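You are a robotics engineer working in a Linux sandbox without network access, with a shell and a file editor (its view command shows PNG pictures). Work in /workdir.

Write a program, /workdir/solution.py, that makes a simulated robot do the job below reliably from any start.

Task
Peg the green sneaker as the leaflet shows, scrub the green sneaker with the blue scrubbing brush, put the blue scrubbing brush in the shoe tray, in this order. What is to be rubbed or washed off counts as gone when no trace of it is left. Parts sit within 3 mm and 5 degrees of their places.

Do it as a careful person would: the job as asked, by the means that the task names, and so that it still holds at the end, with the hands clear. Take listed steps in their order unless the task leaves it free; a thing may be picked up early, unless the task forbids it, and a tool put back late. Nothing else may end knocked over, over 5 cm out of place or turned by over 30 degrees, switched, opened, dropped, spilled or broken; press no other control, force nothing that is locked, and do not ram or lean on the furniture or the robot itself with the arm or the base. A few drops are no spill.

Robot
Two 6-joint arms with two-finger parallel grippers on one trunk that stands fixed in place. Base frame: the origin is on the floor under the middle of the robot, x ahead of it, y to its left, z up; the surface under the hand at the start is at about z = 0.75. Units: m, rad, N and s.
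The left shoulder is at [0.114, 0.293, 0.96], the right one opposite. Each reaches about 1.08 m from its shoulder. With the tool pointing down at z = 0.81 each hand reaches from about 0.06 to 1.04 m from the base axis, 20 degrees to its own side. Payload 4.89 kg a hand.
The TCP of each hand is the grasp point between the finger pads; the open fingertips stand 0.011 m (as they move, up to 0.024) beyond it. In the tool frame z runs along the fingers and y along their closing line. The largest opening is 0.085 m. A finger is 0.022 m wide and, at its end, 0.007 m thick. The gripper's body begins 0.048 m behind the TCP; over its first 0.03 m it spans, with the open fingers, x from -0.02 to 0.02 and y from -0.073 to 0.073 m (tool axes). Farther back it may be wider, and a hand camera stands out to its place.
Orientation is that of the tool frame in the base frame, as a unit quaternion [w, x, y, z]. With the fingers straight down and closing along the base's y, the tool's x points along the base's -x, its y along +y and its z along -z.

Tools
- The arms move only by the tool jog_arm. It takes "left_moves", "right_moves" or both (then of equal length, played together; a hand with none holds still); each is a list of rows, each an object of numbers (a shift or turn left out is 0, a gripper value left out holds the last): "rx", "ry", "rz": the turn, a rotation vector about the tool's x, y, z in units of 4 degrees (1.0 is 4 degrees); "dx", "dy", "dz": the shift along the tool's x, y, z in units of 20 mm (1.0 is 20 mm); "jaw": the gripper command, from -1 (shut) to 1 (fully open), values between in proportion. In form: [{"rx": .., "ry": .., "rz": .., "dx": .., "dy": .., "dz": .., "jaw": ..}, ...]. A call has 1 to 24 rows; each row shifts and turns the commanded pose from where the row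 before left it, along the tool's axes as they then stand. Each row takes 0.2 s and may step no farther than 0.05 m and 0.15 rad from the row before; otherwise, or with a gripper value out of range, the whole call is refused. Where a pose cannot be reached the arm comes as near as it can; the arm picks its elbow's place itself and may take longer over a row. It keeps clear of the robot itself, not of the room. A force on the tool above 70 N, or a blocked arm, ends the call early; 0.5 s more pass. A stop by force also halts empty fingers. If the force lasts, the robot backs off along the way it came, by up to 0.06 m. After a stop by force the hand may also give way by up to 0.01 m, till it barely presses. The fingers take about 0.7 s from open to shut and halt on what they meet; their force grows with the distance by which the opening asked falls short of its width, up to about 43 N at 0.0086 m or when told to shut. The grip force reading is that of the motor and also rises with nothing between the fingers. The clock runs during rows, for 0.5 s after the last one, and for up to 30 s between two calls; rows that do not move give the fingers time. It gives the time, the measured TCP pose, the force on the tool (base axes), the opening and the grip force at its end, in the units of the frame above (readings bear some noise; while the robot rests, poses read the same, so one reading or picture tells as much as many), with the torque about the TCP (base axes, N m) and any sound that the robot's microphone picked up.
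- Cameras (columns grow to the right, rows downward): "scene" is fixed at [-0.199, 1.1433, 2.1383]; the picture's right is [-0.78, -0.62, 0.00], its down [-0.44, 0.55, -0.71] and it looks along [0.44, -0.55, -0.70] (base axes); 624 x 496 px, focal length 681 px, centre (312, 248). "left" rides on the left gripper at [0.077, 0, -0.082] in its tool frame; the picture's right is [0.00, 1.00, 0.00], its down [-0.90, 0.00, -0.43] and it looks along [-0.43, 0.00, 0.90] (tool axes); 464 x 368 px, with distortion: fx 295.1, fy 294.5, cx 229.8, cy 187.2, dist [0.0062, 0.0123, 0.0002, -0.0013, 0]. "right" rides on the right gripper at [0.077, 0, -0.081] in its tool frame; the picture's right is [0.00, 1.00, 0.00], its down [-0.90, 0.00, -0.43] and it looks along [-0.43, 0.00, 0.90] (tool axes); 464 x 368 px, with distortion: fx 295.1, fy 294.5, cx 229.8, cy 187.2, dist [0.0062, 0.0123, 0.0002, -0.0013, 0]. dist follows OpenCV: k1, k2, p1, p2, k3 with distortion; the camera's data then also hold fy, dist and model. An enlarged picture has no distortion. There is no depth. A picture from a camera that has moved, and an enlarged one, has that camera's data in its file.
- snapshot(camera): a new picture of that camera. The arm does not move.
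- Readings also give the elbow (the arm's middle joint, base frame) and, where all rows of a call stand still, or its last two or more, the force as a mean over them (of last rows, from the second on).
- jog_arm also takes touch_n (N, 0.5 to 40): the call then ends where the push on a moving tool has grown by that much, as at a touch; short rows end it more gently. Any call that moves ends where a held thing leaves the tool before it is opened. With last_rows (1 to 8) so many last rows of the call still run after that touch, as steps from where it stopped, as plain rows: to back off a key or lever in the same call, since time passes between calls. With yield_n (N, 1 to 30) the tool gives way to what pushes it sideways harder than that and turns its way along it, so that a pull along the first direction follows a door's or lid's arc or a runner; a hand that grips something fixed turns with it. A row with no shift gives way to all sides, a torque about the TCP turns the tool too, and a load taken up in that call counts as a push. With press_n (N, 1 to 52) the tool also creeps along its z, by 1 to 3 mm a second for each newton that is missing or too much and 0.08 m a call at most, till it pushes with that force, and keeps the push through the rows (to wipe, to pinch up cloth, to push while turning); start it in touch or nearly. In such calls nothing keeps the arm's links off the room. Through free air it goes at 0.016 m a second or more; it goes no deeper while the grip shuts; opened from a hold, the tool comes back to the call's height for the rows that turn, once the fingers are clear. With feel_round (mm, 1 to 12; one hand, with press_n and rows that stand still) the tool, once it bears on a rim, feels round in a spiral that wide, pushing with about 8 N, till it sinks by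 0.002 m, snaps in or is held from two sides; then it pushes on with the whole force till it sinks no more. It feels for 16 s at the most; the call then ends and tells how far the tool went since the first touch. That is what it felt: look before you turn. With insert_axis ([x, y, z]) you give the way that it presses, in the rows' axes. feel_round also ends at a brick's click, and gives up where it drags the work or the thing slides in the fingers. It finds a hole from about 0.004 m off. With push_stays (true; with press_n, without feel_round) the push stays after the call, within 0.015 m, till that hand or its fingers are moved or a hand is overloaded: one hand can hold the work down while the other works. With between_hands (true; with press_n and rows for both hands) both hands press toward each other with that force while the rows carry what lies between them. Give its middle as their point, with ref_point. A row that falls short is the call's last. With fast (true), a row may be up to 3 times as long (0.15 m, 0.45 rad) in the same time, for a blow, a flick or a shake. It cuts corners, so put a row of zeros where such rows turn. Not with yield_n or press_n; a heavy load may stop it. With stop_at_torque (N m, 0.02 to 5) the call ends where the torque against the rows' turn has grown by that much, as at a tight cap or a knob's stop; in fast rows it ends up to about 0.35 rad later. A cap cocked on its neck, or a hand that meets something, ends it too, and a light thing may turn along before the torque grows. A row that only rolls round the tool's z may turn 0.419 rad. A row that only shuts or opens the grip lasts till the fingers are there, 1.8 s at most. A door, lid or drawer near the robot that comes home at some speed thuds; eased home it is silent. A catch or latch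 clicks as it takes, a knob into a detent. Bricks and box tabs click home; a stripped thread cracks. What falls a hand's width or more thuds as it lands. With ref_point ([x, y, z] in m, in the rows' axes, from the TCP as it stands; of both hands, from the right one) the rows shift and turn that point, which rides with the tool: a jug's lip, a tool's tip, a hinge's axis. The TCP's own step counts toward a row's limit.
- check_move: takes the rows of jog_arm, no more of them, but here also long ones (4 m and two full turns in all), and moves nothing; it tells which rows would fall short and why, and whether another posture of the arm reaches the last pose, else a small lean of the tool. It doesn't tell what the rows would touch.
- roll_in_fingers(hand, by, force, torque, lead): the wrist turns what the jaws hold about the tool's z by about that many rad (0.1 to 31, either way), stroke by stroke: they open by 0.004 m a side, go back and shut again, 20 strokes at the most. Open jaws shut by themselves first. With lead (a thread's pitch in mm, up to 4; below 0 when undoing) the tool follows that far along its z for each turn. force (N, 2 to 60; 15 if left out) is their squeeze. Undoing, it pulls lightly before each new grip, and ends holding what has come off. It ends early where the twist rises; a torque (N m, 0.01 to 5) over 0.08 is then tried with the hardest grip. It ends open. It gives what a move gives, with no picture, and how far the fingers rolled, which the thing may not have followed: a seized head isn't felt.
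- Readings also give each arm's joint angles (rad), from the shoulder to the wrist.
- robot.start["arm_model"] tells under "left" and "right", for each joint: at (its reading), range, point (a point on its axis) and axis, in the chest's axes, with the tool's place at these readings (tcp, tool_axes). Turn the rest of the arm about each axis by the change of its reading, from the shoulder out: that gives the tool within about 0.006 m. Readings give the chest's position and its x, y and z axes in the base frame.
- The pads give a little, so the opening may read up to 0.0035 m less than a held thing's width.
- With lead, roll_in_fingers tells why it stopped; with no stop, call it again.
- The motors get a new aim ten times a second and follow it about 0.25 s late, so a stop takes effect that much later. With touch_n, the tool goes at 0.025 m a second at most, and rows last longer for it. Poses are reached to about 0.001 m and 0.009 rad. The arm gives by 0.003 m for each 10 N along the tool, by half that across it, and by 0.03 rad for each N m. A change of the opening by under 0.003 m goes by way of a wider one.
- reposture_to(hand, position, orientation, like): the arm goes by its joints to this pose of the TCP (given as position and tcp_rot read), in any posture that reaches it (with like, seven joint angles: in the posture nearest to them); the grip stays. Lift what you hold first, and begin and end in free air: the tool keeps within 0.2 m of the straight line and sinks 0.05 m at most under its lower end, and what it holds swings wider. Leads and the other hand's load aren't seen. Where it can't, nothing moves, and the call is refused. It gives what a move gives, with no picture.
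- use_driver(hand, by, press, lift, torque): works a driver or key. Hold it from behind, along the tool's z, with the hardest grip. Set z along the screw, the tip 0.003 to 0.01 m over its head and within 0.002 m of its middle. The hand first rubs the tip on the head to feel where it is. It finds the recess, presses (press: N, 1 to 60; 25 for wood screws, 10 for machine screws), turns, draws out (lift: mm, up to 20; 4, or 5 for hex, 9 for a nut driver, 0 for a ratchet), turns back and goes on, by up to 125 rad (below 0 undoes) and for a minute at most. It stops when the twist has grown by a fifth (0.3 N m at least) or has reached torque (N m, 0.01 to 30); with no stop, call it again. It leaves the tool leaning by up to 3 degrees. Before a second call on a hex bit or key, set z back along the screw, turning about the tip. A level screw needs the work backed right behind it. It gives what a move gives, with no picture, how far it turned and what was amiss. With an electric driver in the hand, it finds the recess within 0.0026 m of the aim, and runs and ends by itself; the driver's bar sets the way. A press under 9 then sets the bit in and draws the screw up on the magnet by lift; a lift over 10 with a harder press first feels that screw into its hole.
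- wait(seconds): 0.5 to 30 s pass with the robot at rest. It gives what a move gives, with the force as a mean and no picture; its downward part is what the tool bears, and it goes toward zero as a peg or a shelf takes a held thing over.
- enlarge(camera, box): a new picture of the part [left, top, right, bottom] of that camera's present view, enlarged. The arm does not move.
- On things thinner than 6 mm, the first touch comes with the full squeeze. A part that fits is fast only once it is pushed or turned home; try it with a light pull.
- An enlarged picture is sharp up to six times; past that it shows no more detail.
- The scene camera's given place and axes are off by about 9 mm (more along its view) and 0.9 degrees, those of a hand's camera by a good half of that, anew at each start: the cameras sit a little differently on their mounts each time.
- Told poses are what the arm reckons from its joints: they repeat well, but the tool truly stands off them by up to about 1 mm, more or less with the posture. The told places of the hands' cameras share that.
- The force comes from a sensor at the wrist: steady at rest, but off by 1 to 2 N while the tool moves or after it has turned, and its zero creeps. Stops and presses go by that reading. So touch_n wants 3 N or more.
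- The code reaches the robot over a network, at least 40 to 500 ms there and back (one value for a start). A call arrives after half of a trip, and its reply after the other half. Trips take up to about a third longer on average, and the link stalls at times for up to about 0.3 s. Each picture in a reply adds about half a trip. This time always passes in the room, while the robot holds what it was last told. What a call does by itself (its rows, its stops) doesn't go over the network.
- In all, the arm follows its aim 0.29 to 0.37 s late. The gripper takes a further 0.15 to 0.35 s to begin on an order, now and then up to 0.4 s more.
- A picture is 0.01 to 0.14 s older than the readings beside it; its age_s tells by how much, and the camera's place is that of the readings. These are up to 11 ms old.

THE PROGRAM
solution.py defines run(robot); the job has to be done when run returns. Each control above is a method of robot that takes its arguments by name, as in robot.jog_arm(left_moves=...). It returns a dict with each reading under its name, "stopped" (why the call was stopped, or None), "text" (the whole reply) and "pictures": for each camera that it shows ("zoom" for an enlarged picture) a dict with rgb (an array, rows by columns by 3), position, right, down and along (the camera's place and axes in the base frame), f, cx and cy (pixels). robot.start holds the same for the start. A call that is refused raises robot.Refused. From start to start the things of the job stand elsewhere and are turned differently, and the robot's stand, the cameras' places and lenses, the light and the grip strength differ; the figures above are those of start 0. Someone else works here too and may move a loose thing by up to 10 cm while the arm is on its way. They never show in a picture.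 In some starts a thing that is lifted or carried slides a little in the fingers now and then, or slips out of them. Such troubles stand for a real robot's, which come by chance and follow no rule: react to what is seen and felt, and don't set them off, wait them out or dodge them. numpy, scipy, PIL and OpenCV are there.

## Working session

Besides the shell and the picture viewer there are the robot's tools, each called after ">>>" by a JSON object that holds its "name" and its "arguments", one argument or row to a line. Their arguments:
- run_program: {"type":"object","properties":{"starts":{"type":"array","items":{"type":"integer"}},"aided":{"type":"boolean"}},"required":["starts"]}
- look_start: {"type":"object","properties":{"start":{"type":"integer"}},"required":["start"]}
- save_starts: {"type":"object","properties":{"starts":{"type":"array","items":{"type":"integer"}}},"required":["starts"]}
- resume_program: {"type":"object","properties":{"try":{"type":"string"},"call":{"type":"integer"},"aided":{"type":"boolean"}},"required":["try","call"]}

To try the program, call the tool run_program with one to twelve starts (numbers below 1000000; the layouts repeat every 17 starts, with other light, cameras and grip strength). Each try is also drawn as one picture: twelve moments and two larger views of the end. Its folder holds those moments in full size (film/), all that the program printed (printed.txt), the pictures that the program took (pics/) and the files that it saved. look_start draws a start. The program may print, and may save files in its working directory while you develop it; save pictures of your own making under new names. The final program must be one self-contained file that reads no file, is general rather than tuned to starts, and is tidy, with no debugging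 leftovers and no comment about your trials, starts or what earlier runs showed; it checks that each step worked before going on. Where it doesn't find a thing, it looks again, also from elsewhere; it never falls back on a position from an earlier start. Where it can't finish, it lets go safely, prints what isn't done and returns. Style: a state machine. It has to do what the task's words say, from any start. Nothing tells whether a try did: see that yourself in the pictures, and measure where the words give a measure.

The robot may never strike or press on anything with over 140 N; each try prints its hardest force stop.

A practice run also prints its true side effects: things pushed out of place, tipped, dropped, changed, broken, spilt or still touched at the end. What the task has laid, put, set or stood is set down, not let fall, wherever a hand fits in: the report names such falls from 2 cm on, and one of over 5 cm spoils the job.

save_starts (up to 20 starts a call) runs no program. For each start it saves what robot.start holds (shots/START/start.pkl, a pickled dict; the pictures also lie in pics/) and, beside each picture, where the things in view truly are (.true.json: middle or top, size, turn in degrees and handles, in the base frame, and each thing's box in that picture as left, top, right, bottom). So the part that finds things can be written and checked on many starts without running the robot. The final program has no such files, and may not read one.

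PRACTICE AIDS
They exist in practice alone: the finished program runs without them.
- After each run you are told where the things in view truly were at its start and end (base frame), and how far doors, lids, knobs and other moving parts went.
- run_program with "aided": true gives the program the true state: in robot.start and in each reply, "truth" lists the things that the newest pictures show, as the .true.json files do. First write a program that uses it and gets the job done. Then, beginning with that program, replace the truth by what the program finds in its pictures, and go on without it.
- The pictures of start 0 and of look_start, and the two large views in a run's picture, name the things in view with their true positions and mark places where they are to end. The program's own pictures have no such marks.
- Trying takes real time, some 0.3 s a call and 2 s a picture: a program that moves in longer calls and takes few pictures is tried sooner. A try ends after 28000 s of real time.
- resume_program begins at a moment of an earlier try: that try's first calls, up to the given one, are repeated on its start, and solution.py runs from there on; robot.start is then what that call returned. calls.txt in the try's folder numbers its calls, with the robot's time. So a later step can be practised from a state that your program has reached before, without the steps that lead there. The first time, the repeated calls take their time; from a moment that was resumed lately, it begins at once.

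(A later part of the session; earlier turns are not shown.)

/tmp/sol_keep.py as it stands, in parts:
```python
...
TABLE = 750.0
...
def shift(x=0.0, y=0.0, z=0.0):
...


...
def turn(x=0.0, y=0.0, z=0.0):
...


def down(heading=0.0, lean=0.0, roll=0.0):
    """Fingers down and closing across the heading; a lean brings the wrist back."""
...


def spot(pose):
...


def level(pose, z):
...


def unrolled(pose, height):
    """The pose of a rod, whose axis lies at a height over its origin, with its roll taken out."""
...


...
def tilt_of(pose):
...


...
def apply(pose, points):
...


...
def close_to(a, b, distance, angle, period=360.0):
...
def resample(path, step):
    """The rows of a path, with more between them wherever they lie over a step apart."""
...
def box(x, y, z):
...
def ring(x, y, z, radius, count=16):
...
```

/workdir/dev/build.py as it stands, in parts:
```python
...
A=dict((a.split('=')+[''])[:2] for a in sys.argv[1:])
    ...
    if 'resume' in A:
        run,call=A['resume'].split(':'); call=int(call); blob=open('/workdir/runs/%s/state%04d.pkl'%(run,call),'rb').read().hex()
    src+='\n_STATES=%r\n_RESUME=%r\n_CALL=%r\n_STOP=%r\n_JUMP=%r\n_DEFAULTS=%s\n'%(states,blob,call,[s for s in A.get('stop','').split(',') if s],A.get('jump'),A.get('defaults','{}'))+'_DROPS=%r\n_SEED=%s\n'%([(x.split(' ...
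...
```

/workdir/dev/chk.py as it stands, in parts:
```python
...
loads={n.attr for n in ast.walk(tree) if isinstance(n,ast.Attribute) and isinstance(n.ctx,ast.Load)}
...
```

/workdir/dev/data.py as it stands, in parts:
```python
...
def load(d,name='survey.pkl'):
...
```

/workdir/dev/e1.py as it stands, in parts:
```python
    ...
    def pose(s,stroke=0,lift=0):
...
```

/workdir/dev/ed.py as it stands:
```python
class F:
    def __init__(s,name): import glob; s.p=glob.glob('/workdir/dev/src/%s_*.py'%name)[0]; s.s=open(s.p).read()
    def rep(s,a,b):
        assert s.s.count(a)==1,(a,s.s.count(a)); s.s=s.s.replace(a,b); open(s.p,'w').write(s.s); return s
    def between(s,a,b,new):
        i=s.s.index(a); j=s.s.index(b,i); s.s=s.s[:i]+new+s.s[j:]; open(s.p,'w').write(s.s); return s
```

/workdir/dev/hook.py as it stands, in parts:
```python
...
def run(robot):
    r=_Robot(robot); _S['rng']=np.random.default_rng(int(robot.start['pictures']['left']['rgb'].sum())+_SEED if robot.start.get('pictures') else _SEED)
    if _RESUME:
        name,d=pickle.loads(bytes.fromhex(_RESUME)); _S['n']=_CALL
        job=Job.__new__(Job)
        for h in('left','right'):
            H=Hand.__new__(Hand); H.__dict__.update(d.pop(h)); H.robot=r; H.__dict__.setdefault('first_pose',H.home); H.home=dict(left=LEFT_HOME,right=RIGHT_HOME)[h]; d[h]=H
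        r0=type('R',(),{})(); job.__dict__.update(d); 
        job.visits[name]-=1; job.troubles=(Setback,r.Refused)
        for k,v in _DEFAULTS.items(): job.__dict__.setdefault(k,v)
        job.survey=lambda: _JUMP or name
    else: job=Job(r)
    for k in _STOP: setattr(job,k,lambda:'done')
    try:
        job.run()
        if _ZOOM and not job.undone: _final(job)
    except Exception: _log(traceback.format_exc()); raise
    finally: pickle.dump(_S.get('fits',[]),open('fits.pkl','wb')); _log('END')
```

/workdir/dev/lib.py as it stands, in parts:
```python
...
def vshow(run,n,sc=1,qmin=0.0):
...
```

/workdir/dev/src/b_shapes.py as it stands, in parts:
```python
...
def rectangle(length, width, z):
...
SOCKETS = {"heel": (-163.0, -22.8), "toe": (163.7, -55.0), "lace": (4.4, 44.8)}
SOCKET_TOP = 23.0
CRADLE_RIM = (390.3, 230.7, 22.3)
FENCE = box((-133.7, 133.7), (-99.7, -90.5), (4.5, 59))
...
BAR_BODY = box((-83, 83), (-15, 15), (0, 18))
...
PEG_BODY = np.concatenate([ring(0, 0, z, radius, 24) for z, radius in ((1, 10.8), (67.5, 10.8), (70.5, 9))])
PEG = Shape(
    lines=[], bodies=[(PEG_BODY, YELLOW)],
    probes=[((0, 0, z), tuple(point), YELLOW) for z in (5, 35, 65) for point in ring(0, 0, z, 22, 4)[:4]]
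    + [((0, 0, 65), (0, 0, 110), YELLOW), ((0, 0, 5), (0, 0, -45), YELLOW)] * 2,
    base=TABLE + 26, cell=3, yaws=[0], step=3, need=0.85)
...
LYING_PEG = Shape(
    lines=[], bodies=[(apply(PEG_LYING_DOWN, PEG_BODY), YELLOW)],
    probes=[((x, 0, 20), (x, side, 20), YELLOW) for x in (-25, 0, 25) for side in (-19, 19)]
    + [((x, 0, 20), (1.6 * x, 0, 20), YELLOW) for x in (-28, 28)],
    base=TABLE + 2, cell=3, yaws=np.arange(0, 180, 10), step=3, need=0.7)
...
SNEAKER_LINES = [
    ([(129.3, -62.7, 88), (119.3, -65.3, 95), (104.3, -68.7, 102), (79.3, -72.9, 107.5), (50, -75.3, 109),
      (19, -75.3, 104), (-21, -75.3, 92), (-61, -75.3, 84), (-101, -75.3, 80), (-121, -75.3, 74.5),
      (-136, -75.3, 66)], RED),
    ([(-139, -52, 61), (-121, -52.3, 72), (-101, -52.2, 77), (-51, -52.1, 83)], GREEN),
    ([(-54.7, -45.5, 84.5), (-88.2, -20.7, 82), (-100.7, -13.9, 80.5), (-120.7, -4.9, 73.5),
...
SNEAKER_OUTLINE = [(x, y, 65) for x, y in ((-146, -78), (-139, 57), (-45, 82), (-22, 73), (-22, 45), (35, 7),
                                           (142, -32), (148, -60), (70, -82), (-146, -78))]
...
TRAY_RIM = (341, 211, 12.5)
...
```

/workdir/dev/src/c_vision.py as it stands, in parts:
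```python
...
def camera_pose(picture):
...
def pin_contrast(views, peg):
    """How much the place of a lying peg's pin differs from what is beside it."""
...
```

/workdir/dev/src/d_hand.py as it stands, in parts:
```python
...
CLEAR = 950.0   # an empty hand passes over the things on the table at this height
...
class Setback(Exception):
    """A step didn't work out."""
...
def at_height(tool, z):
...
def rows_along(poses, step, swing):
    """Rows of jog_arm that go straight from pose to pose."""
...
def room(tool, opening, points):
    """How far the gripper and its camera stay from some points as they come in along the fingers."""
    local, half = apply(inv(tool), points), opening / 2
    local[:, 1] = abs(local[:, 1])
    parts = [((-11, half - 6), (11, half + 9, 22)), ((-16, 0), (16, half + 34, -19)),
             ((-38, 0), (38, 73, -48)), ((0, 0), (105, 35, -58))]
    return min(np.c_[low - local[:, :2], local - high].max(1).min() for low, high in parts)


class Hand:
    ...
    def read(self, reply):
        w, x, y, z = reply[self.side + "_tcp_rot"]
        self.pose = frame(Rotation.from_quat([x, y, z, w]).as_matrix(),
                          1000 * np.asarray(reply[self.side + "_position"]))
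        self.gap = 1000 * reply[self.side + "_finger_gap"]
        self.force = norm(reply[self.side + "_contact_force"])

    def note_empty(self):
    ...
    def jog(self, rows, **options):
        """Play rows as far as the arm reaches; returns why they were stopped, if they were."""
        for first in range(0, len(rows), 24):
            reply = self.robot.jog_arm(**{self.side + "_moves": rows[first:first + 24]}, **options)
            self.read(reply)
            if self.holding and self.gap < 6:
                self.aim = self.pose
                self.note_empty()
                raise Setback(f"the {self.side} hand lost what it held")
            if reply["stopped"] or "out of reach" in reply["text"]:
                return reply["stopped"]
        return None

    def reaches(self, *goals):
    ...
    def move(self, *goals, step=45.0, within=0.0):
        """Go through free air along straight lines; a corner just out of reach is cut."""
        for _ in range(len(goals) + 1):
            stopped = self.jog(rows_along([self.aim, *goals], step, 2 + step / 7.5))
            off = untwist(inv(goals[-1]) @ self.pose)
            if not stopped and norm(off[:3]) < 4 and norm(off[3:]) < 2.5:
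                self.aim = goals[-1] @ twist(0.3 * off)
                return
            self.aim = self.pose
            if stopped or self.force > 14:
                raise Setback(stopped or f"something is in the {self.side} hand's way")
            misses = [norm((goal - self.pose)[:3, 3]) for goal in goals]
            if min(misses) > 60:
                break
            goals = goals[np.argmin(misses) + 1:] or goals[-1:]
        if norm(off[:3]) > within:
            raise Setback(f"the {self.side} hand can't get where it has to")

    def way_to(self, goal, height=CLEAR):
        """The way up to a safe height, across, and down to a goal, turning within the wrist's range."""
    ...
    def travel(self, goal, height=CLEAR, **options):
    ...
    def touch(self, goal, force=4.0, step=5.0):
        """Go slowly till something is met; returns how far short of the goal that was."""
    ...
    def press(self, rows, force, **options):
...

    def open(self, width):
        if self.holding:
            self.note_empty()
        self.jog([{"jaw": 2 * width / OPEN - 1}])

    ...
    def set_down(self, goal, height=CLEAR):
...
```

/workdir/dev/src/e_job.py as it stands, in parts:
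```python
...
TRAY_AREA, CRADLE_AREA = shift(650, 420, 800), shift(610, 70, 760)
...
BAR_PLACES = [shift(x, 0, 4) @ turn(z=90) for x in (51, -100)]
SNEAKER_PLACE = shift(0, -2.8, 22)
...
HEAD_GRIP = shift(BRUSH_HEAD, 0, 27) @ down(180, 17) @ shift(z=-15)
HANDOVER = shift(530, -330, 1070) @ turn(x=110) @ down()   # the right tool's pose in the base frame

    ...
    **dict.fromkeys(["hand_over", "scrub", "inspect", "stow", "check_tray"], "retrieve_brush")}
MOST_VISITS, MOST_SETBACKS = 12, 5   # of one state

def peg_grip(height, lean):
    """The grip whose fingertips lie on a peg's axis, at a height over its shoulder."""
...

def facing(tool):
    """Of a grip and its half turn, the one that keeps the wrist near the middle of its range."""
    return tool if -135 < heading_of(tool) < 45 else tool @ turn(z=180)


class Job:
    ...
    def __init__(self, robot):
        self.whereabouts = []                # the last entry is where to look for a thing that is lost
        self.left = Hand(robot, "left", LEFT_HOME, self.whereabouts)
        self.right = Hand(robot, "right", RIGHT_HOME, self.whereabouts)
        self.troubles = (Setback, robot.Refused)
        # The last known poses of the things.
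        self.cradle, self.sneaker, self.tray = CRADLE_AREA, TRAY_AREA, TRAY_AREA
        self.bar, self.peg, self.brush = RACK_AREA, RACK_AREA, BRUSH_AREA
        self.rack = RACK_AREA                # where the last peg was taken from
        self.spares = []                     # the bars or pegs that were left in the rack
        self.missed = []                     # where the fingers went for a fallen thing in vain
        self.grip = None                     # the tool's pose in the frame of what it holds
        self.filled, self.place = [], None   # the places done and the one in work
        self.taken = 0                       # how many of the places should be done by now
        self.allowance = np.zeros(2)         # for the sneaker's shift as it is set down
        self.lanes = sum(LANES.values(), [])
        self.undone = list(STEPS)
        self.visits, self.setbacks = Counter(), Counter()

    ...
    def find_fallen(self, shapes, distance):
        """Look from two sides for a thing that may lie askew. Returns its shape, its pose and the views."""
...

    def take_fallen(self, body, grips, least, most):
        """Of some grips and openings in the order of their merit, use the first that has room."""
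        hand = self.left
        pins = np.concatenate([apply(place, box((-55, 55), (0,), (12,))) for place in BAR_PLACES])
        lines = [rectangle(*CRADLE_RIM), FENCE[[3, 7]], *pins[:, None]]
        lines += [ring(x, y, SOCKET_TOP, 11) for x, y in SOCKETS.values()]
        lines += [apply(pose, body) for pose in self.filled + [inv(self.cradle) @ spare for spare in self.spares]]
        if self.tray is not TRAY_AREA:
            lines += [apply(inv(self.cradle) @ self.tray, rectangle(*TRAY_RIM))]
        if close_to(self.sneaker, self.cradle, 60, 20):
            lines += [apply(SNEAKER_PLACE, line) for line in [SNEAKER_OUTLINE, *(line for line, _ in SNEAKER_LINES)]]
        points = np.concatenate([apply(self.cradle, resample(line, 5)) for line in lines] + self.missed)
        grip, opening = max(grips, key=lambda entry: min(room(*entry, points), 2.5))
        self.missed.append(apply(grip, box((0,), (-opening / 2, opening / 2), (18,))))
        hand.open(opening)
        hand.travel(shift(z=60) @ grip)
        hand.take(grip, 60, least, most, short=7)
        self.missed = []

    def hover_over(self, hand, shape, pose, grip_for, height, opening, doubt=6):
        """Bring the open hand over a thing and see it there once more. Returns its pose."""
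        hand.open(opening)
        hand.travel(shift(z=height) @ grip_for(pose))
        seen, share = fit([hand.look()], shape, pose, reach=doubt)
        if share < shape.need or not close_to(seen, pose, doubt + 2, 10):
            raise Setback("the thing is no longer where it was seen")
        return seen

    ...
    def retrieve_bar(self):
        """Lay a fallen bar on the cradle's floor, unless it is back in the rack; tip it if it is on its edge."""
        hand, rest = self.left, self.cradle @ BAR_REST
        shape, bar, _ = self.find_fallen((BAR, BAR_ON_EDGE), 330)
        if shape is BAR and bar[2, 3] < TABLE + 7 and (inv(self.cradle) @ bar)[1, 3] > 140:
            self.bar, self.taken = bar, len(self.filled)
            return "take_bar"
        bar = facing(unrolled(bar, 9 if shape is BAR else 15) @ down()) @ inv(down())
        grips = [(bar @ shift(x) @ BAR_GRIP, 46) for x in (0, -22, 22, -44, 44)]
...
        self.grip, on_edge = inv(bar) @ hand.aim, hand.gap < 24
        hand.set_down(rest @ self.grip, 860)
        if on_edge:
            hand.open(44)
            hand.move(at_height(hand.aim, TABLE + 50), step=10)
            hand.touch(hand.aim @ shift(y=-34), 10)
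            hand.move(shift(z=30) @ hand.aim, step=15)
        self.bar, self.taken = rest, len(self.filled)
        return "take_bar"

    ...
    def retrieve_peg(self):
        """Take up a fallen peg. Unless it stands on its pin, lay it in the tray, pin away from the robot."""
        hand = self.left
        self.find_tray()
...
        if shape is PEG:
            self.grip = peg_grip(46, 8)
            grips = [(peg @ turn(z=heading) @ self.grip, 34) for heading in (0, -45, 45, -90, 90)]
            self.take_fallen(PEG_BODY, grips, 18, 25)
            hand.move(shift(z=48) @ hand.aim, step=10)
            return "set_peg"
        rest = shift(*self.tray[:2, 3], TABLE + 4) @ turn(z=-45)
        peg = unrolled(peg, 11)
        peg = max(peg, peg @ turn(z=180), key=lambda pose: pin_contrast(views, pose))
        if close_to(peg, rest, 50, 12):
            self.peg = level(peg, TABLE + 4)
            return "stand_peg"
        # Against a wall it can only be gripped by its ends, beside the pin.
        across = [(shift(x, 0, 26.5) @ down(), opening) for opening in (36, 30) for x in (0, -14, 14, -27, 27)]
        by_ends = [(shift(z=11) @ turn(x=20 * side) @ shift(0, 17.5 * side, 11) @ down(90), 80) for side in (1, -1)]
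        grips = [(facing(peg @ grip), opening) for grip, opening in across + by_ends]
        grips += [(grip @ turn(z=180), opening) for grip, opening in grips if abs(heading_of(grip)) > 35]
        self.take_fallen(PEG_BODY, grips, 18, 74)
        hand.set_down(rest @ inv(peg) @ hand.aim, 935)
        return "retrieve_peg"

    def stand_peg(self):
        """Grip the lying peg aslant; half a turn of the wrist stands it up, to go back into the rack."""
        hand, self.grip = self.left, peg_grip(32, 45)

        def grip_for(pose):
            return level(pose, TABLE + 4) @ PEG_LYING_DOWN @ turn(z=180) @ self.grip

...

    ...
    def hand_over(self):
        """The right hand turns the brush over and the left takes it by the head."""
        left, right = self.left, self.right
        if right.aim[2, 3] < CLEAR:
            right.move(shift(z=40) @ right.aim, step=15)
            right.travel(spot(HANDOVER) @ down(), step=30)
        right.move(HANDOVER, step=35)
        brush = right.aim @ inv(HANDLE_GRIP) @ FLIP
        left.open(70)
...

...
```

```bash
cd /workdir/dev; cat > /tmp/e2.py <<'E'
exec(open('/workdir/dev/ed.py').read())
e=F('e'); d=F('d')
d.rep('parts = [((-11, half - 6), (11, half + 9, 22))','parts = [((-11, -11), (11, half + 8, 22))')
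d.rep("((-16, 0), (16, half + 34, -19)),\n             ((-38, 0), (38, 73, -48)), ((0, 0), (105, 35, -58))]","((-16, -40), (16, half + 34, -19)),\n             ((-38, -40), (38, 73, -48)), ((0, -40), (105, 35, -58))]")
d.rep('''        self.force = norm(reply[self.side + "_contact_force"])
''','''        self.force, self.torque = (np.asarray(reply[self.side + key]) for key in ("_contact_force", "_moment"))
        self.fell_short = "out of reach" in reply.get("text", "")
''')
d.rep('if reply["stopped"] or "out of reach" in reply["text"]:','if reply["stopped"] or self.fell_short:')
d.rep('if stopped or self.force > 14:','if stopped or norm(self.force) > (25 if self.fell_short else 14):')
d.rep('''    def open(self, width):''','''    def feel(self):
        """Where the hand bears on something, from the torque of a light push."""
        force, torque = self.force, self.torque
        self.press([{}] * 5, 8)
        push, moment = np.array([self.force - force, self.torque - torque]) @ self.pose[:3, :3]
        x, y = 1000 * np.array([-moment[1], moment[0]]) / min(push[2], -4)
        return self.pose @ shift(x, y, np.interp(np.hypot(x, y), (35, 45), (20, -55)))

    def open(self, width):''')
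e.rep("HANDOVER = shift(530, -330, 1070) @ turn(x=110) @ down()   # the right tool's pose in the base frame","HANDOVER = shift(-30, -330, 1070) @ turn(x=110) @ down()   # the right tool's pose; x counts from the cradle's")
e.rep('''        left, right = self.left, self.right
        if right.aim[2, 3] < CLEAR:
            right.move(shift(z=40) @ right.aim, step=15)
            right.travel(spot(HANDOVER) @ down(), step=30)
        right.move(HANDOVER, step=35)
''','''        left, right, meeting = self.left, self.right, shift(self.cradle[0, 3]) @ HANDOVER
        if right.aim[2, 3] < CLEAR:
            right.move(shift(z=40) @ right.aim, step=15)
            right.travel(at_height(spot(meeting), CLEAR) @ down(), step=30)
        right.move(meeting, step=35)
''')
e.rep('MOST_VISITS, MOST_SETBACKS = 12, 5','MOST_VISITS, MOST_SETBACKS = 20, 7')
e.rep("        self.missed = []                     # where the fingers went for a fallen thing in vain\n","        self.felt = []                       # points at which the hand met something on its way to a fallen part\n")
e.rep('''def facing(tool):''','''def grips_across(peg, depth, openings, places):
    """Grips across a lying peg whose fingertips reach a depth past its axis; the least slanted come first."""
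    slants = sorted(itertools.product((0, 28, -28), (0, 16, -16, 30, -30)), key=norm)
    return [(facing(peg @ shift(x, 0, 11) @ down(0, *slant)) @ turn(z=half_turn) @ shift(z=depth - 22), opening)
            for slant, half_turn, opening, x in itertools.product(slants, (0, 180), openings, places)]


def facing(tool):''')
e.between('    def take_fallen(','    def hover_over(','''    def obstacles(self, body):
        """Points on the tops of the things round a fallen part; the others of its kind have this body."""
        pins = np.concatenate([apply(place, box((-55, 55), (0,), (12,))) for place in BAR_PLACES])
        lines = [rectangle(*CRADLE_RIM), FENCE[[3, 7]], *pins[:, None]]
        lines += [ring(x, y, SOCKET_TOP, 11) for x, y in SOCKETS.values()]
        lines += [apply(pose, body) for pose in self.filled + [inv(self.cradle) @ spare for spare in self.spares]]
        if self.tray is not TRAY_AREA:
            lines += [apply(inv(self.cradle) @ self.tray, rectangle(*TRAY_RIM))]
        if close_to(self.sneaker, self.cradle, 60, 20):
            lines += [apply(place, rectangle(166, 30, 18)) for place in BAR_PLACES]
            lines += [apply(SNEAKER_PLACE, line) for line in [SNEAKER_OUTLINE, *(line for line, _ in SNEAKER_LINES)]]
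        return np.concatenate([apply(self.cradle, resample(line, 5)) for line in lines] + self.felt)

    def best_grip(self, grips, points):
        """Of some grips and openings in the order of their merit, the first within reach that has room."""
        for grip, opening in sorted(grips, key=lambda entry: -min(room(*entry, points), 2))[:25]:
            if self.left.reaches(*self.left.way_to(grip @ shift(z=-120)), grip):
                return grip, opening
        raise Setback("the fallen part is out of reach")

    def reach_in(self, grip, opening):
        """Come in slowly along the fingers, a little past a grip; what is met too soon is kept in mind."""
        hand, start = self.left, grip @ shift(z=-120)
        hand.open(opening)
        hand.travel(start)
        if hand.touch(grip @ shift(z=5), 5) > 11:
            self.felt.append(apply(hand.feel(), box(range(-30, 31, 5), (0,), (0,))))
            hand.move(start, step=15)
            raise Setback("the left hand met something on its way down")

    def take_fallen(self, grip, opening, least, most):
        self.reach_in(grip, opening)
        self.left.grip(least, most)
        self.felt = []

    def drag_free(self, peg, points):
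        """Press a lying peg down between the fingertips and draw it away from what is beside it."""
        hand, axis = self.left, apply(peg, box(range(-35, 56, 10), (0,), (11,)))
        steps = sorted(box(range(-24, 25, 6), range(-24, 25, 6), (0,)), key=norm)
        step = max(steps, key=lambda step: min(norm(((axis + step)[:, None] - points)[..., :2], axis=2).min(), 32))
        self.reach_in(*self.best_grip(grips_across(peg, -10, (8,), (0, -20, 20)), points))
        hand.press(rows_along([hand.aim, shift(*step) @ hand.aim], 4, 2), 5)
        hand.move(hand.aim @ shift(z=-120), step=15)

''')
e.rep("self.take_fallen(BAR_BODY, grips, 15, 37)","self.take_fallen(*self.best_grip(grips, self.obstacles(BAR_BODY)), 15, 37)")
e.between("        shape, peg, views = self.find_fallen((PEG","    def stand_peg",'''        shape, peg, views = self.find_fallen((PEG, LYING_PEG), 300)
        points = self.obstacles(PEG_BODY)
        if shape is PEG:
            self.grip = peg_grip(46, 8)
            grips = [(peg @ turn(z=heading) @ self.grip, 34) for heading in (0, -45, 45, -90, 90)]
            self.take_fallen(*self.best_grip(grips, points), 18, 25)
            hand.move(shift(z=48) @ hand.aim, step=10)
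            return "set_peg"
        rest = shift(*self.tray[:2, 3], TABLE + 4) @ turn(z=-45)
        peg = unrolled(peg, 11)
        peg = max(peg, peg @ turn(z=180), key=lambda pose: pin_contrast(views, pose))
        if close_to(peg, rest, 50, 12):
            self.peg = level(peg, TABLE + 4)
            return "stand_peg"
        floor = box(*2 * [range(-64, 65, 4)], (0,)) + (*peg[:2, 3], min(peg[2, 3] - 1, TABLE + 4))
        grip = self.best_grip(grips_across(peg, 3, (36, 30), (0, -14, 14, -27, 27)), np.r_[points, floor])
        if room(*grip, points) < 0.5:
            self.drag_free(peg, points)
        else:
            self.take_fallen(*grip, 18, 25)
            carried = inv(peg) @ hand.aim
            hand.move(hand.aim @ shift(z=-110), step=15)
            hand.set_down(rest @ carried, 935)
        return "retrieve_peg"

''')
E
python /tmp/e2.py && python chk.py | grep -v "unused local"; python build.py resume=047_start113:217 "defaults={'felt':[]}" stop=take_peg | tail -1; grep -n "force" hook.py | cut -c1-80
```

```text
unused globals ['dot_probes', 'run', 'sys']
unused attrs ['blueness', 'call', 'dot_probes', 'errors', 'g', 'grip_for', 'layer', 'likeliest', 'misses', 'moved']
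long []
1483 lines
30:                _log('   jog',h[0],len(rows),o or '',rows[0].get('jaw','') if
```

>>> {"name": "resume_program", "arguments": {
  "try": "047_start113",
  "call": 217
}}

```text
start 113: the program ran to its end; ended at 546 s after 102 calls; force stops 0; side effects: none; picture: runs/048_start113/film.png
truly, at the start (base frame, m): scrubbing cradle middle [0.588, 0.075, 0.779], turned -90.0 degrees; rest bar middle [0.769, 0.173, 0.763], turned -3.0 degrees; rest bar middle [0.823, 0.17, 0.763], turned -3.0 degrees; holding peg middle [0.878, 0.231, 0.802], turned -93.0 degrees; holding peg middle [0.875, 0.167, 0.802], turned -93.0 degrees; holding peg middle [0.871, 0.102, 0.802], turned -93.0 degrees; green sneaker middle [0.652, 0.401, 0.804], turned 180.0 degrees; blue scrubbing brush middle [0.594, -0.424, 0.765], turned -86.0 degrees; shoe tray top [0.651, 0.402, 0.754], turned 90.0 degrees; new stud middle [0.578, 0.573, 0.776], turned -90.0 degrees; worn stud middle [0.643, 0.763, 0.91], turned -90.0 degrees; new stud middle [0.632, 0.573, 0.776], turned -90.0 degrees; new stud middle [0.578, 0.627, 0.776], turned -90.0 degrees; shoe tray middle [0.651, 0.402, 0.756], turned 90.0 degrees; new stud middle [0.632, 0.627, 0.776], turned -90.0 degrees; stud block middle [0.605, 0.6, 0.759], turned -90.0 degrees
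truly, at the end (base frame, m): scrubbing cradle middle [0.588, 0.075, 0.779], turned -90.0 degrees; rest bar middle [0.588, 0.023, 0.763], turned 90.0 degrees; holding peg middle [0.878, 0.231, 0.802], turned -93.0 degrees; holding peg middle [0.875, 0.166, 0.802], turned 165.0 degrees; holding peg middle [0.565, 0.237, 0.8], turned 54.0 degrees; green sneaker middle [0.584, 0.075, 0.822], turned -91.0 degrees; blue scrubbing brush middle [0.594, -0.424, 0.765], turned -86.0 degrees; shoe tray top [0.653, 0.399, 0.754], turned 90.0 degrees; new stud middle [0.578, 0.573, 0.776], turned -90.0 degrees; new stud middle [0.632, 0.573, 0.776], turned -90.0 degrees; shoe tray middle [0.653, 0.399, 0.756], turned 90.0 degrees; stud block middle [0.605, 0.6, 0.759], turned -90.0 degrees
truly, parts that move: soap pump slides from 0 (shut) to 10 (open) mm: -0 at the start, -0 to -0 on the way, -0 at the end; white cleaner spray button slides from 0 (shut) to 4 (open) mm: -0 at the start, -0 to -0 on the way, -0 at the end
Setback in retrieve_peg: the left hand met something on its way down
Setback in retrieve_peg: the left hand met something on its way down
Not done: pegging the sneaker; scrubbing the sneaker; putting the brush in the tray
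```

```bash
cd /workdir/dev; W=170 ./lg 048_start113 217 300 | grep "touch_n\|SETB\|press\|STATE retr\|STATE stand\| -1.0 \[" | cut -c1-170;  W=170 ./lg 048_start113 217 300 | grep "fit LYING" | awk '$12>0.8' | awk '!s[$1]++' | cut -c1-100
```

```text
 217 0.0 STATE retrieve_peg
 227 375.4 jog l 24 {'touch_n': 5} [744. -52.5 809.2] F [-0.6,0.7,1.5] M [-0.05,-0.07,0.0] gap 0.0359 0.1 row 21 (left touch 
 228 377.2 jog l 5 {'press_n': 8} [744.9 -52.6 808.5] F [-0.3,-0.7,7.1] M [-0.04,-0.15,-0.02] gap 0.0364 0.4 
 229 379.4 SETBACK the left hand met something on its way down
 234 386.3 STATE retrieve_peg
 248 409.8 jog l 24 {'touch_n': 5} [738.6 -23.5 788.6] F [-0.3,0.4,0.0] M [-0.06,-0.05,-0.03] gap 0.0304 0.1 row 24 (left touch 
 249 411.6 jog l 5 {'press_n': 8} [742.7 -23.8 781.2] F [-4.6,3.1,9.8] M [-0.12,0.28,-0.1] gap 0.0307 0.7 
 251 415.6 SETBACK the left hand met something on its way down
 256 422.2 STATE retrieve_peg
 271 442.4 jog l 24 {'touch_n': 5} [741.9 -58.3 801. ] F [-0.3,-0.6,0.3] M [0.05,-0.06,-0.01] gap 0.0073 0.0 
 272 443.3 jog l 1 {'touch_n': 5} [742.4 -57.6 796.8] F [-0.4,-0.6,2.1] M [-0.06,-0.05,-0.02] gap 0.0073 0.1 
 273 444.7 jog l 3 {'press_n': 5} [742.1 -45.2 796.7] F [0.4,-0.5,2.4] M [-0.08,0.06,0.02] gap 0.0073 0.1 
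 274 447.3 STATE retrieve_peg
 284 467.8 jog l 24 {'touch_n': 5} [738. -13.9 789.5] F [-0.5,0.0,-0.4] M [0.01,-0.1,0.01] gap 0.0299 0.0 
 285 468.8 jog l 1 {'touch_n': 5} [740.2 -13.4 785.1] F [-0.3,0.4,-0.3] M [-0.03,-0.05,-0.03] gap 0.0299 0.2 
 286 470.2 jog l 1 -1.0 [740.2 -13.3 785.1] F [-0.2,-0.4,-0.6] M [0.07,-0.08,0.02] gap 0.0203 25.9 
 291 487.6 jog l 10 {'touch_n': 3.5} [678.1 384.5 790.2] F [0.2,-0.3,-0.1] M [-0.01,0.02,-0.02] gap 0.0203 25.8 row 6 (left touch 
 293 490.7 STATE retrieve_peg
 299 500.8 STATE stand_peg
 223 366.1 fit LYING_PEG (745.8 -51.3 752.4 | yaw 76.0 tilt 5.9) q 0.95 d [ 6.8 -4.3 -10. -3.9 -16.9
 240 396.2 fit LYING_PEG (745.9 -51.0 753.0 | yaw 76.0 tilt 7.0) q 0.95 d [ 6. -4.1 -8.9 -4.9 -16.2 
 262 432.0 fit LYING_PEG (748.5 -49.6 760.7 | yaw 78.7 tilt 27.3) q 0.91 d [-0.6 -3.1 -6.3 -7.7 -3.1
 280 457.7 fit LYING_PEG (747.5 -38.7 754.4 | yaw 76.9 tilt 18.8) q 0.69 d [ 22.4 -11.9 -25.6 -17.5 
 299 500.8 fit LYING_PEG (653.3 394.0 754.3 | yaw 130.2 tilt 3.0) q 0.97 d [ 1.5 -0.5 -4.4 -0.9 -8.5
```

```bash
cd /workdir/dev; ./py <<E
for n in (234,256):
    d=pickle.load(open('/workdir/runs/048_start113/state%04d.pkl'%n,'rb'))[1]
    for f in d['felt']: print(n,f[0],f[6],f[-1])
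r='048_start113'
ims=[vshow(r,n,1,0.85) for n in (238,260,278,280)]
cv2.imwrite('/tmp/m.png',np.hstack(ims)[...,::-1])
E
W=170 ./lg 048_start113 241 248 | cut -c1-130;  W=170 ./lg 048_start113 262 262 | cut -c1-130; W=170 ./lg 048_start113 280 280 | cut -c1-130
```

```text
234 [752.14 -79.47 787.93] [759.43 -50.38 788.71] [766.71 -21.29 789.5 ]
256 [752.14 -79.47 787.93] [759.43 -50.38 788.71] [766.71 -21.29 789.5 ]
256 [733.15  -4.41 750.94] [725.57 -33.39 749.33] [717.99 -62.37 747.73]
 246 399.3 jog l 1 -0.2941176470588235 [729. -7.3 965.9] F [0.2,1.1,-3.0] M [-0.28,0.01,-0.01] gap 0.0304 0.1 
 247 404.3 jog l 21 [682.5 -14.6 885.2] F [8.3,4.5,-21.3] M [-0.91,-0.28,-0.33] gap 0.0304 0.1 
 248 409.8 jog l 24 {'touch_n': 5} [738.6 -23.5 788.6] F [-0.3,0.4,0.0] M [-0.06,-0.05,-0.03] gap 0.0304 0.1 row 24 (left touch 
 262 432.0 fit LYING_PEG (748.5 -49.6 760.7 | yaw 78.7 tilt 27.3) q 0.91 d [-0.6 -3.1 -6.3 -7.7 -3.1 -1.4]
 262 432.0 fit LYING_PEG (750.4 -50.5 761.6 | yaw 78.7 tilt 37.8) q 0.93 d [ 16. -13.7 -14.9 -34. -38. 1. ]
 262 432.0 fit LYING_PEG (741.9 -48.3 759.6 | yaw 78.6 tilt 17.8) q 0.93 d [-0.1 1. -4.6 17. -4.8 0.4]
 262 432.0 fit LYING_PEG (744.6 -48.7 759.4 | yaw 78.5 tilt 14.0) q 0.70 d [ 3.8 -0.9 4.8 -6.7 -21.7 7.1]
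 262 432.0 fit LYING_PEG (742.5 -48.3 759.6 | yaw 78.6 tilt 16.6) q 0.74 d [ -3.2 -8.8 -30.9 10.7 -19.4 8.4]
 262 432.0 fit LYING_PEG (741.3 -48.2 759.8 | yaw 78.6 tilt 20.7) q 0.91 d [ -6.5 -11.4 -25.6 9.8 -20.3 12.3]
 262 432.0 fit PEG (783.4 -177.7 813.1 | yaw -2.7 tilt 22.2) q 0.41 d [-3.5 0.4 4.8 1.8 12.3 0.6]
 280 457.7 fit LYING_PEG (747.5 -38.7 754.4 | yaw 76.9 tilt 18.8) q 0.69 d [ 22.4 -11.9 -25.6 -17.5 -30.5 5.9]
 280 457.7 fit LYING_PEG (739.3 -35.5 759.1 | yaw 79.1 tilt 23.8) q 0.71 d [ 0.1 4.8 -4.9 28.4 -2.4 2.1]
 280 457.7 fit LYING_PEG (742.4 -36.0 758.2 | yaw 78.7 tilt 13.4) q 0.71 d [ 4.1 5. 0.8 16.9 -19.8 7.3]
 280 457.7 fit LYING_PEG (738.7 -35.7 758.4 | yaw 78.6 tilt 27.4) q 0.94 d [ 4.8 0.7 -4.8 18.1 -18.1 12.2]
 280 457.7 fit PEG (789.0 -182.1 805.6 | yaw -2.7 tilt 22.8) q 0.77 d [-3.9 0.6 7.1 1.8 11.4 1.4]
```

View /tmp/m.png

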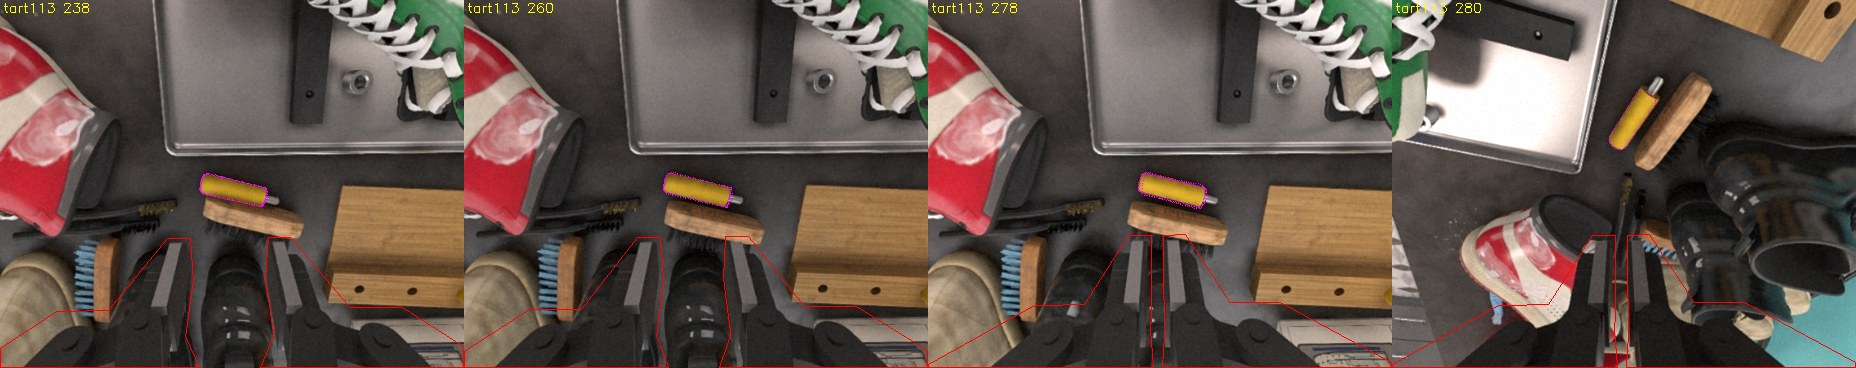

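```bash
cd /workdir/dev; cat > /tmp/e3.py <<'E'
exec(open('/workdir/dev/ed.py').read())
e=F('e')
e.rep('''        if hand.touch(grip @ shift(z=5), 5) > 11:
            self.felt.append(apply(hand.feel(), box(range(-30, 31, 5), (0,), (0,))))
''','''        if hand.touch(grip @ shift(z=9), 5) > 15:
            self.felt.append(apply(hand.feel(), box(range(-30, 31, 5), (0,), (0, 10, 20))))
''')
e.rep('''"""Come in slowly along the fingers, a little past a grip; what is met too soon is kept in mind."""''','''"""Come in slowly along the fingers, up to 9 mm past a grip; what is met too soon is kept in mind."""''')
e.rep("grips = [(peg @ turn(z=heading) @ self.grip, 34) for heading in (0, -45, 45, -90, 90)]","grips = [(peg @ turn(z=heading) @ self.grip @ shift(z=-9), 34) for heading in (0, -45, 45, -90, 90)]")
e.between("        if close_to(peg, rest, 50, 12):","            self.drag_free(peg, points)",'''        if close_to(peg, rest, 50, 12):
            self.peg = level(peg, TABLE + 4)
            return "stand_peg"
        if peg[2, 3] < TABLE + 11 and tilt_of(peg) < 5:
            peg = level(peg, TABLE + 3)
        floor = apply(at_height(spot(peg), TABLE + 2), box(range(-64, 65, 4), range(-64, 65, 4), (0,)))
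        grip = self.best_grip(grips_across(peg, 3, (36, 30), (0, -14, 14, -27, 27)), np.r_[points, floor])
        if room(*grip, np.r_[points, floor]) < 0.5:
''')
s=open('build.py').read()
s=s.replace("""        run,call=A['resume'].split(':'); call=int(call); blob=open('/workdir/runs/%s/state%04d.pkl'%(run,call),'rb').read().hex()""","""        blob=[(int(x.split(':')[1]),open('/workdir/runs/%s/state%04d.pkl'%(x.split(':')[0],int(x.split(':')[1])),'rb').read().hex()) for x in A['resume'].split(',')]""")
open('build.py','w').write(s)
s=open('hook.py').read()
s=s.replace("name,d=pickle.loads(bytes.fromhex(_RESUME)); _S['n']=_CALL","_S['n'],(name,d)=min(((c,pickle.loads(bytes.fromhex(b))) for c,b in _RESUME),key=lambda e:sum(norm(e[1][1][h]['pose'][:3,3]-1000*np.array(robot.start[h+'_position'])) for h in('left','right')) if len(_RESUME)>1 and 'left_position' in robot.start else norm(e[1][1]['left']['pose']@e[1][1]['left']['mount']-camera_pose(robot.start['pictures']['left'])) if len(_RESUME)>1 else 0)")
open('hook.py','w').write(s)
E
python /tmp/e3.py && python chk.py | grep -v "unused local"; python build.py resume=047_start113:217,047_start100:160,047_start111:216,047_start116:149 "defaults={'felt':[]}" stop=stand_peg | tail -1
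```

```text
unused globals ['dot_probes', 'run', 'sys']
unused attrs ['blueness', 'call', 'dot_probes', 'errors', 'g', 'grip_for', 'layer', 'likeliest', 'misses', 'moved']
long []
1485 lines
```

>>> {"name": "resume_program", "arguments": {
  "try": "047_start113",
  "call": 217
}}

```text
start 113: the program ran to its end; ended at 510 s after 81 calls; force stops 0; side effects: none; picture: runs/049_start113/film.png
truly, at the start (base frame, m): scrubbing cradle middle [0.588, 0.075, 0.779], turned -90.0 degrees; rest bar middle [0.769, 0.173, 0.763], turned -3.0 degrees; rest bar middle [0.823, 0.17, 0.763], turned -3.0 degrees; holding peg middle [0.878, 0.231, 0.802], turned -93.0 degrees; holding peg middle [0.875, 0.167, 0.802], turned -93.0 degrees; holding peg middle [0.871, 0.102, 0.802], turned -93.0 degrees; green sneaker middle [0.652, 0.401, 0.804], turned 180.0 degrees; blue scrubbing brush middle [0.594, -0.424, 0.765], turned -86.0 degrees; shoe tray top [0.651, 0.402, 0.754], turned 90.0 degrees; new stud middle [0.578, 0.573, 0.776], turned -90.0 degrees; worn stud middle [0.643, 0.763, 0.91], turned -90.0 degrees; new stud middle [0.632, 0.573, 0.776], turned -90.0 degrees; new stud middle [0.578, 0.627, 0.776], turned -90.0 degrees; shoe tray middle [0.651, 0.402, 0.756], turned 90.0 degrees; new stud middle [0.632, 0.627, 0.776], turned -90.0 degrees; stud block middle [0.605, 0.6, 0.759], turned -90.0 degrees
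truly, at the end (base frame, m): scrubbing cradle middle [0.588, 0.075, 0.779], turned -90.0 degrees; rest bar middle [0.588, 0.023, 0.763], turned 90.0 degrees; rest bar middle [0.587, 0.175, 0.763], turned 90.0 degrees; holding peg middle [0.878, 0.231, 0.802], turned -93.0 degrees; holding peg middle [0.653, 0.389, 0.765], turned -139.0 degrees; holding peg middle [0.565, 0.237, 0.8], turned 54.0 degrees; green sneaker middle [0.584, 0.075, 0.822], turned -91.0 degrees; blue scrubbing brush middle [0.594, -0.424, 0.765], turned -86.0 degrees; shoe tray top [0.653, 0.399, 0.754], turned 90.0 degrees; new stud middle [0.578, 0.573, 0.776], turned -90.0 degrees; new stud middle [0.632, 0.573, 0.776], turned -90.0 degrees; shoe tray middle [0.653, 0.399, 0.756], turned 90.0 degrees; stud block middle [0.605, 0.6, 0.759], turned -90.0 degrees
truly, parts that move: soap pump slides from 0 (shut) to 10 (open) mm: -0 at the start, -0 to -0 on the way, -0 at the end; white cleaner spray button slides from 0 (shut) to 4 (open) mm: -0 at the start, -0 to -0 on the way, -0 at the end
Setback in retrieve_peg: the left hand met something on its way down
Setback in retrieve_peg: the left hand met something on its way down
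Not done: pegging the sneaker; scrubbing the sneaker; putting the brush in the tray
```

>>> {"name": "resume_program", "arguments": {
  "try": "047_start100",
  "call": 160
}}

```text
start 100: the program ran to its end; ended at 331 s after 44 calls; force stops 0; side effects: none; picture: runs/050_start100/film.png
truly, at the start (base frame, m): scrubbing cradle middle [0.665, 0.165, 0.779], turned -90.0 degrees; rest bar middle [0.83, 0.272, 0.763], turned -2.0 degrees; rest bar middle [0.884, 0.27, 0.763], turned -2.0 degrees; holding peg middle [0.938, 0.333, 0.802], turned -92.0 degrees; holding peg middle [0.936, 0.268, 0.802], turned -92.0 degrees; holding peg middle [0.933, 0.203, 0.802], turned -92.0 degrees; green sneaker middle [0.71, 0.504, 0.804], turned 0.0 degrees; blue scrubbing brush middle [0.569, -0.286, 0.765], turned 91.0 degrees; new stud middle [0.628, 0.673, 0.776], turned -90.0 degrees
truly, at the end (base frame, m): scrubbing cradle middle [0.665, 0.165, 0.779], turned -90.0 degrees; rest bar middle [0.664, 0.114, 0.763], turned 90.0 degrees; rest bar middle [0.665, 0.265, 0.763], turned 90.0 degrees; holding peg middle [0.643, 0.328, 0.8], turned 156.0 degrees; holding peg middle [0.936, 0.268, 0.802], turned -93.0 degrees; holding peg middle [0.719, 0.501, 0.765], turned -135.0 degrees; green sneaker middle [0.663, 0.164, 0.822], turned -90.0 degrees; blue scrubbing brush middle [0.569, -0.286, 0.765], turned 91.0 degrees; shoe tray top [0.709, 0.504, 0.754], turned -90.0 degrees; new stud middle [0.628, 0.673, 0.776], turned -90.0 degrees
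truly, parts that move: soap pump slides from 0 (shut) to 10 (open) mm: -0 at the start, -0 to -0 on the way, -0 at the end
Not done: pegging the sneaker; scrubbing the sneaker; putting the brush in the tray
```

>>> {"name": "resume_program", "arguments": {
  "try": "047_start111",
  "call": 216
}}

```text
start 111: the program ran to its end; ended at 413 s after 27 calls; force stops 0; side effects: none; picture: runs/051_start111/film.png
truly, at the start (base frame, m): scrubbing cradle middle [0.551, 0.167, 0.779], turned -90.0 degrees; rest bar middle [0.727, 0.246, 0.763], turned -176.0 degrees; rest bar middle [0.795, 0.27, 0.763], turned 1.0 degrees; holding peg middle [0.847, 0.336, 0.802], turned -89.0 degrees; holding peg middle [0.847, 0.271, 0.802], turned -89.0 degrees; holding peg middle [0.848, 0.206, 0.802], turned -89.0 degrees; green sneaker middle [0.593, 0.52, 0.804], turned -1.0 degrees; blue scrubbing brush middle [0.539, -0.353, 0.765], turned -111.0 degrees; black-bristled shoe brush middle [0.731, 0.07, 0.768], turned -108.0 degrees; brass wire brush middle [0.722, -0.101, 0.76], turned -83.0 degrees; right red sneaker middle [0.685, -0.196, 0.801], turned -41.0 degrees; black detail brush middle [0.745, -0.124, 0.76], turned -85.0 degrees; new stud middle [0.528, 0.673, 0.776], turned -90.0 degrees; blue-bristled block brush middle [0.808, -0.117, 0.767], turned 170.0 degrees; shoe tray middle [0.593, 0.519, 0.756], turned -91.0 degrees; new stud middle [0.582, 0.673, 0.776], turned -90.0 degrees
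truly, at the end (base frame, m): scrubbing cradle middle [0.551, 0.167, 0.779], turned -90.0 degrees; rest bar middle [0.551, 0.116, 0.763], turned -90.0 degrees; rest bar middle [0.551, 0.267, 0.763], turned 90.0 degrees; holding peg middle [0.599, 0.517, 0.765], turned -135.0 degrees; holding peg middle [0.848, 0.271, 0.802], turned -89.0 degrees; holding peg middle [0.528, 0.33, 0.8], turned -103.0 degrees; green sneaker middle [0.548, 0.167, 0.822], turned -90.0 degrees; blue scrubbing brush middle [0.539, -0.353, 0.765], turned -111.0 degrees; shoe tray top [0.592, 0.521, 0.754], turned -91.0 degrees; black-bristled shoe brush middle [0.731, 0.07, 0.768], turned -108.0 degrees; brass wire brush middle [0.722, -0.101, 0.76], turned -83.0 degrees; right red sneaker middle [0.685, -0.196, 0.801], turned -41.0 degrees; black detail brush middle [0.745, -0.124, 0.76], turned -85.0 degrees; new stud middle [0.528, 0.673, 0.776], turned -90.0 degrees; blue-bristled block brush middle [0.808, -0.117, 0.767], turned 170.0 degrees; shoe tray middle [0.592, 0.521, 0.756], turned -91.0 degrees
truly, parts that move: soap pump slides from 0 (shut) to 10 (open) mm: -0 at the start, -0 to -0 on the way, -0 at the end
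Not done: pegging the sneaker; scrubbing the sneaker; putting the brush in the tray
```

>>> {"name": "resume_program", "arguments": {
  "try": "047_start116",
  "call": 149
}}

```text
start 116: the program ran to its end; ended at 341 s after 25 calls; force stops 0; side effects: none; picture: runs/052_start116/film.png
truly, at the start (base frame, m): scrubbing cradle middle [0.592, 0.016, 0.779], turned -90.0 degrees; rest bar middle [0.754, 0.121, 0.763], turned -1.0 degrees; rest bar middle [0.808, 0.12, 0.763], turned -1.0 degrees; holding peg middle [0.86, 0.184, 0.802], turned -91.0 degrees; holding peg middle [0.86, 0.119, 0.802], turned -91.0 degrees; holding peg middle [0.859, 0.054, 0.802], turned -91.0 degrees; green sneaker middle [0.655, 0.354, 0.804], turned -2.0 degrees; blue scrubbing brush middle [0.589, -0.503, 0.765], turned -111.0 degrees; worn stud middle [0.593, 0.713, 0.91], turned -90.0 degrees; worn stud middle [0.643, 0.713, 0.91], turned -90.0 degrees; new stud middle [0.632, 0.523, 0.776], turned -90.0 degrees; new stud middle [0.578, 0.523, 0.776], turned -90.0 degrees; new stud middle [0.632, 0.577, 0.776], turned -90.0 degrees; new stud middle [0.578, 0.577, 0.776], turned -90.0 degrees; stud block middle [0.605, 0.55, 0.759], turned -90.0 degrees; rugby boot middle [0.619, 0.792, 0.859], turned -90.0 degrees
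truly, at the end (base frame, m): scrubbing cradle middle [0.592, 0.016, 0.779], turned -90.0 degrees; rest bar middle [0.591, -0.034, 0.763], turned 90.0 degrees; rest bar middle [0.592, 0.116, 0.763], turned 90.0 degrees; holding peg middle [0.86, 0.184, 0.802], turned -91.0 degrees; holding peg middle [0.859, 0.119, 0.802], turned -91.0 degrees; holding peg middle [0.649, 0.351, 0.765], turned -134.0 degrees; green sneaker middle [0.589, 0.018, 0.822], turned -90.0 degrees; blue scrubbing brush middle [0.589, -0.503, 0.765], turned -111.0 degrees; shoe tray top [0.66, 0.361, 0.754], turned -92.0 degrees; new stud middle [0.578, 0.523, 0.776], turned -90.0 degrees; new stud middle [0.578, 0.577, 0.776], turned -90.0 degrees; stud block middle [0.605, 0.55, 0.759], turned -90.0 degrees; shoe tray middle [0.66, 0.361, 0.756], turned -92.0 degrees; iron boot jack middle [0.62, 0.81, 0.82], turned -90.0 degrees; beige rag middle [0.894, 0.492, 0.765], its own corners [[0.9, 0.516, 0.753], [1.029, 0.501, 0.759], [0.851, 0.361, 0.787], [0.793, 0.576, 0.755]], 57% lying open
truly, parts that move: soap pump slides from 0 (shut) to 10 (open) mm: -0 at the start, -0 to -0 on the way, -0 at the end; white cleaner spray button slides from 0 (shut) to 4 (open) mm: -0 at the start, -0 to -0 on the way, -0 at the end
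Not done: pegging the sneaker; scrubbing the sneaker; putting the brush in the tray
```

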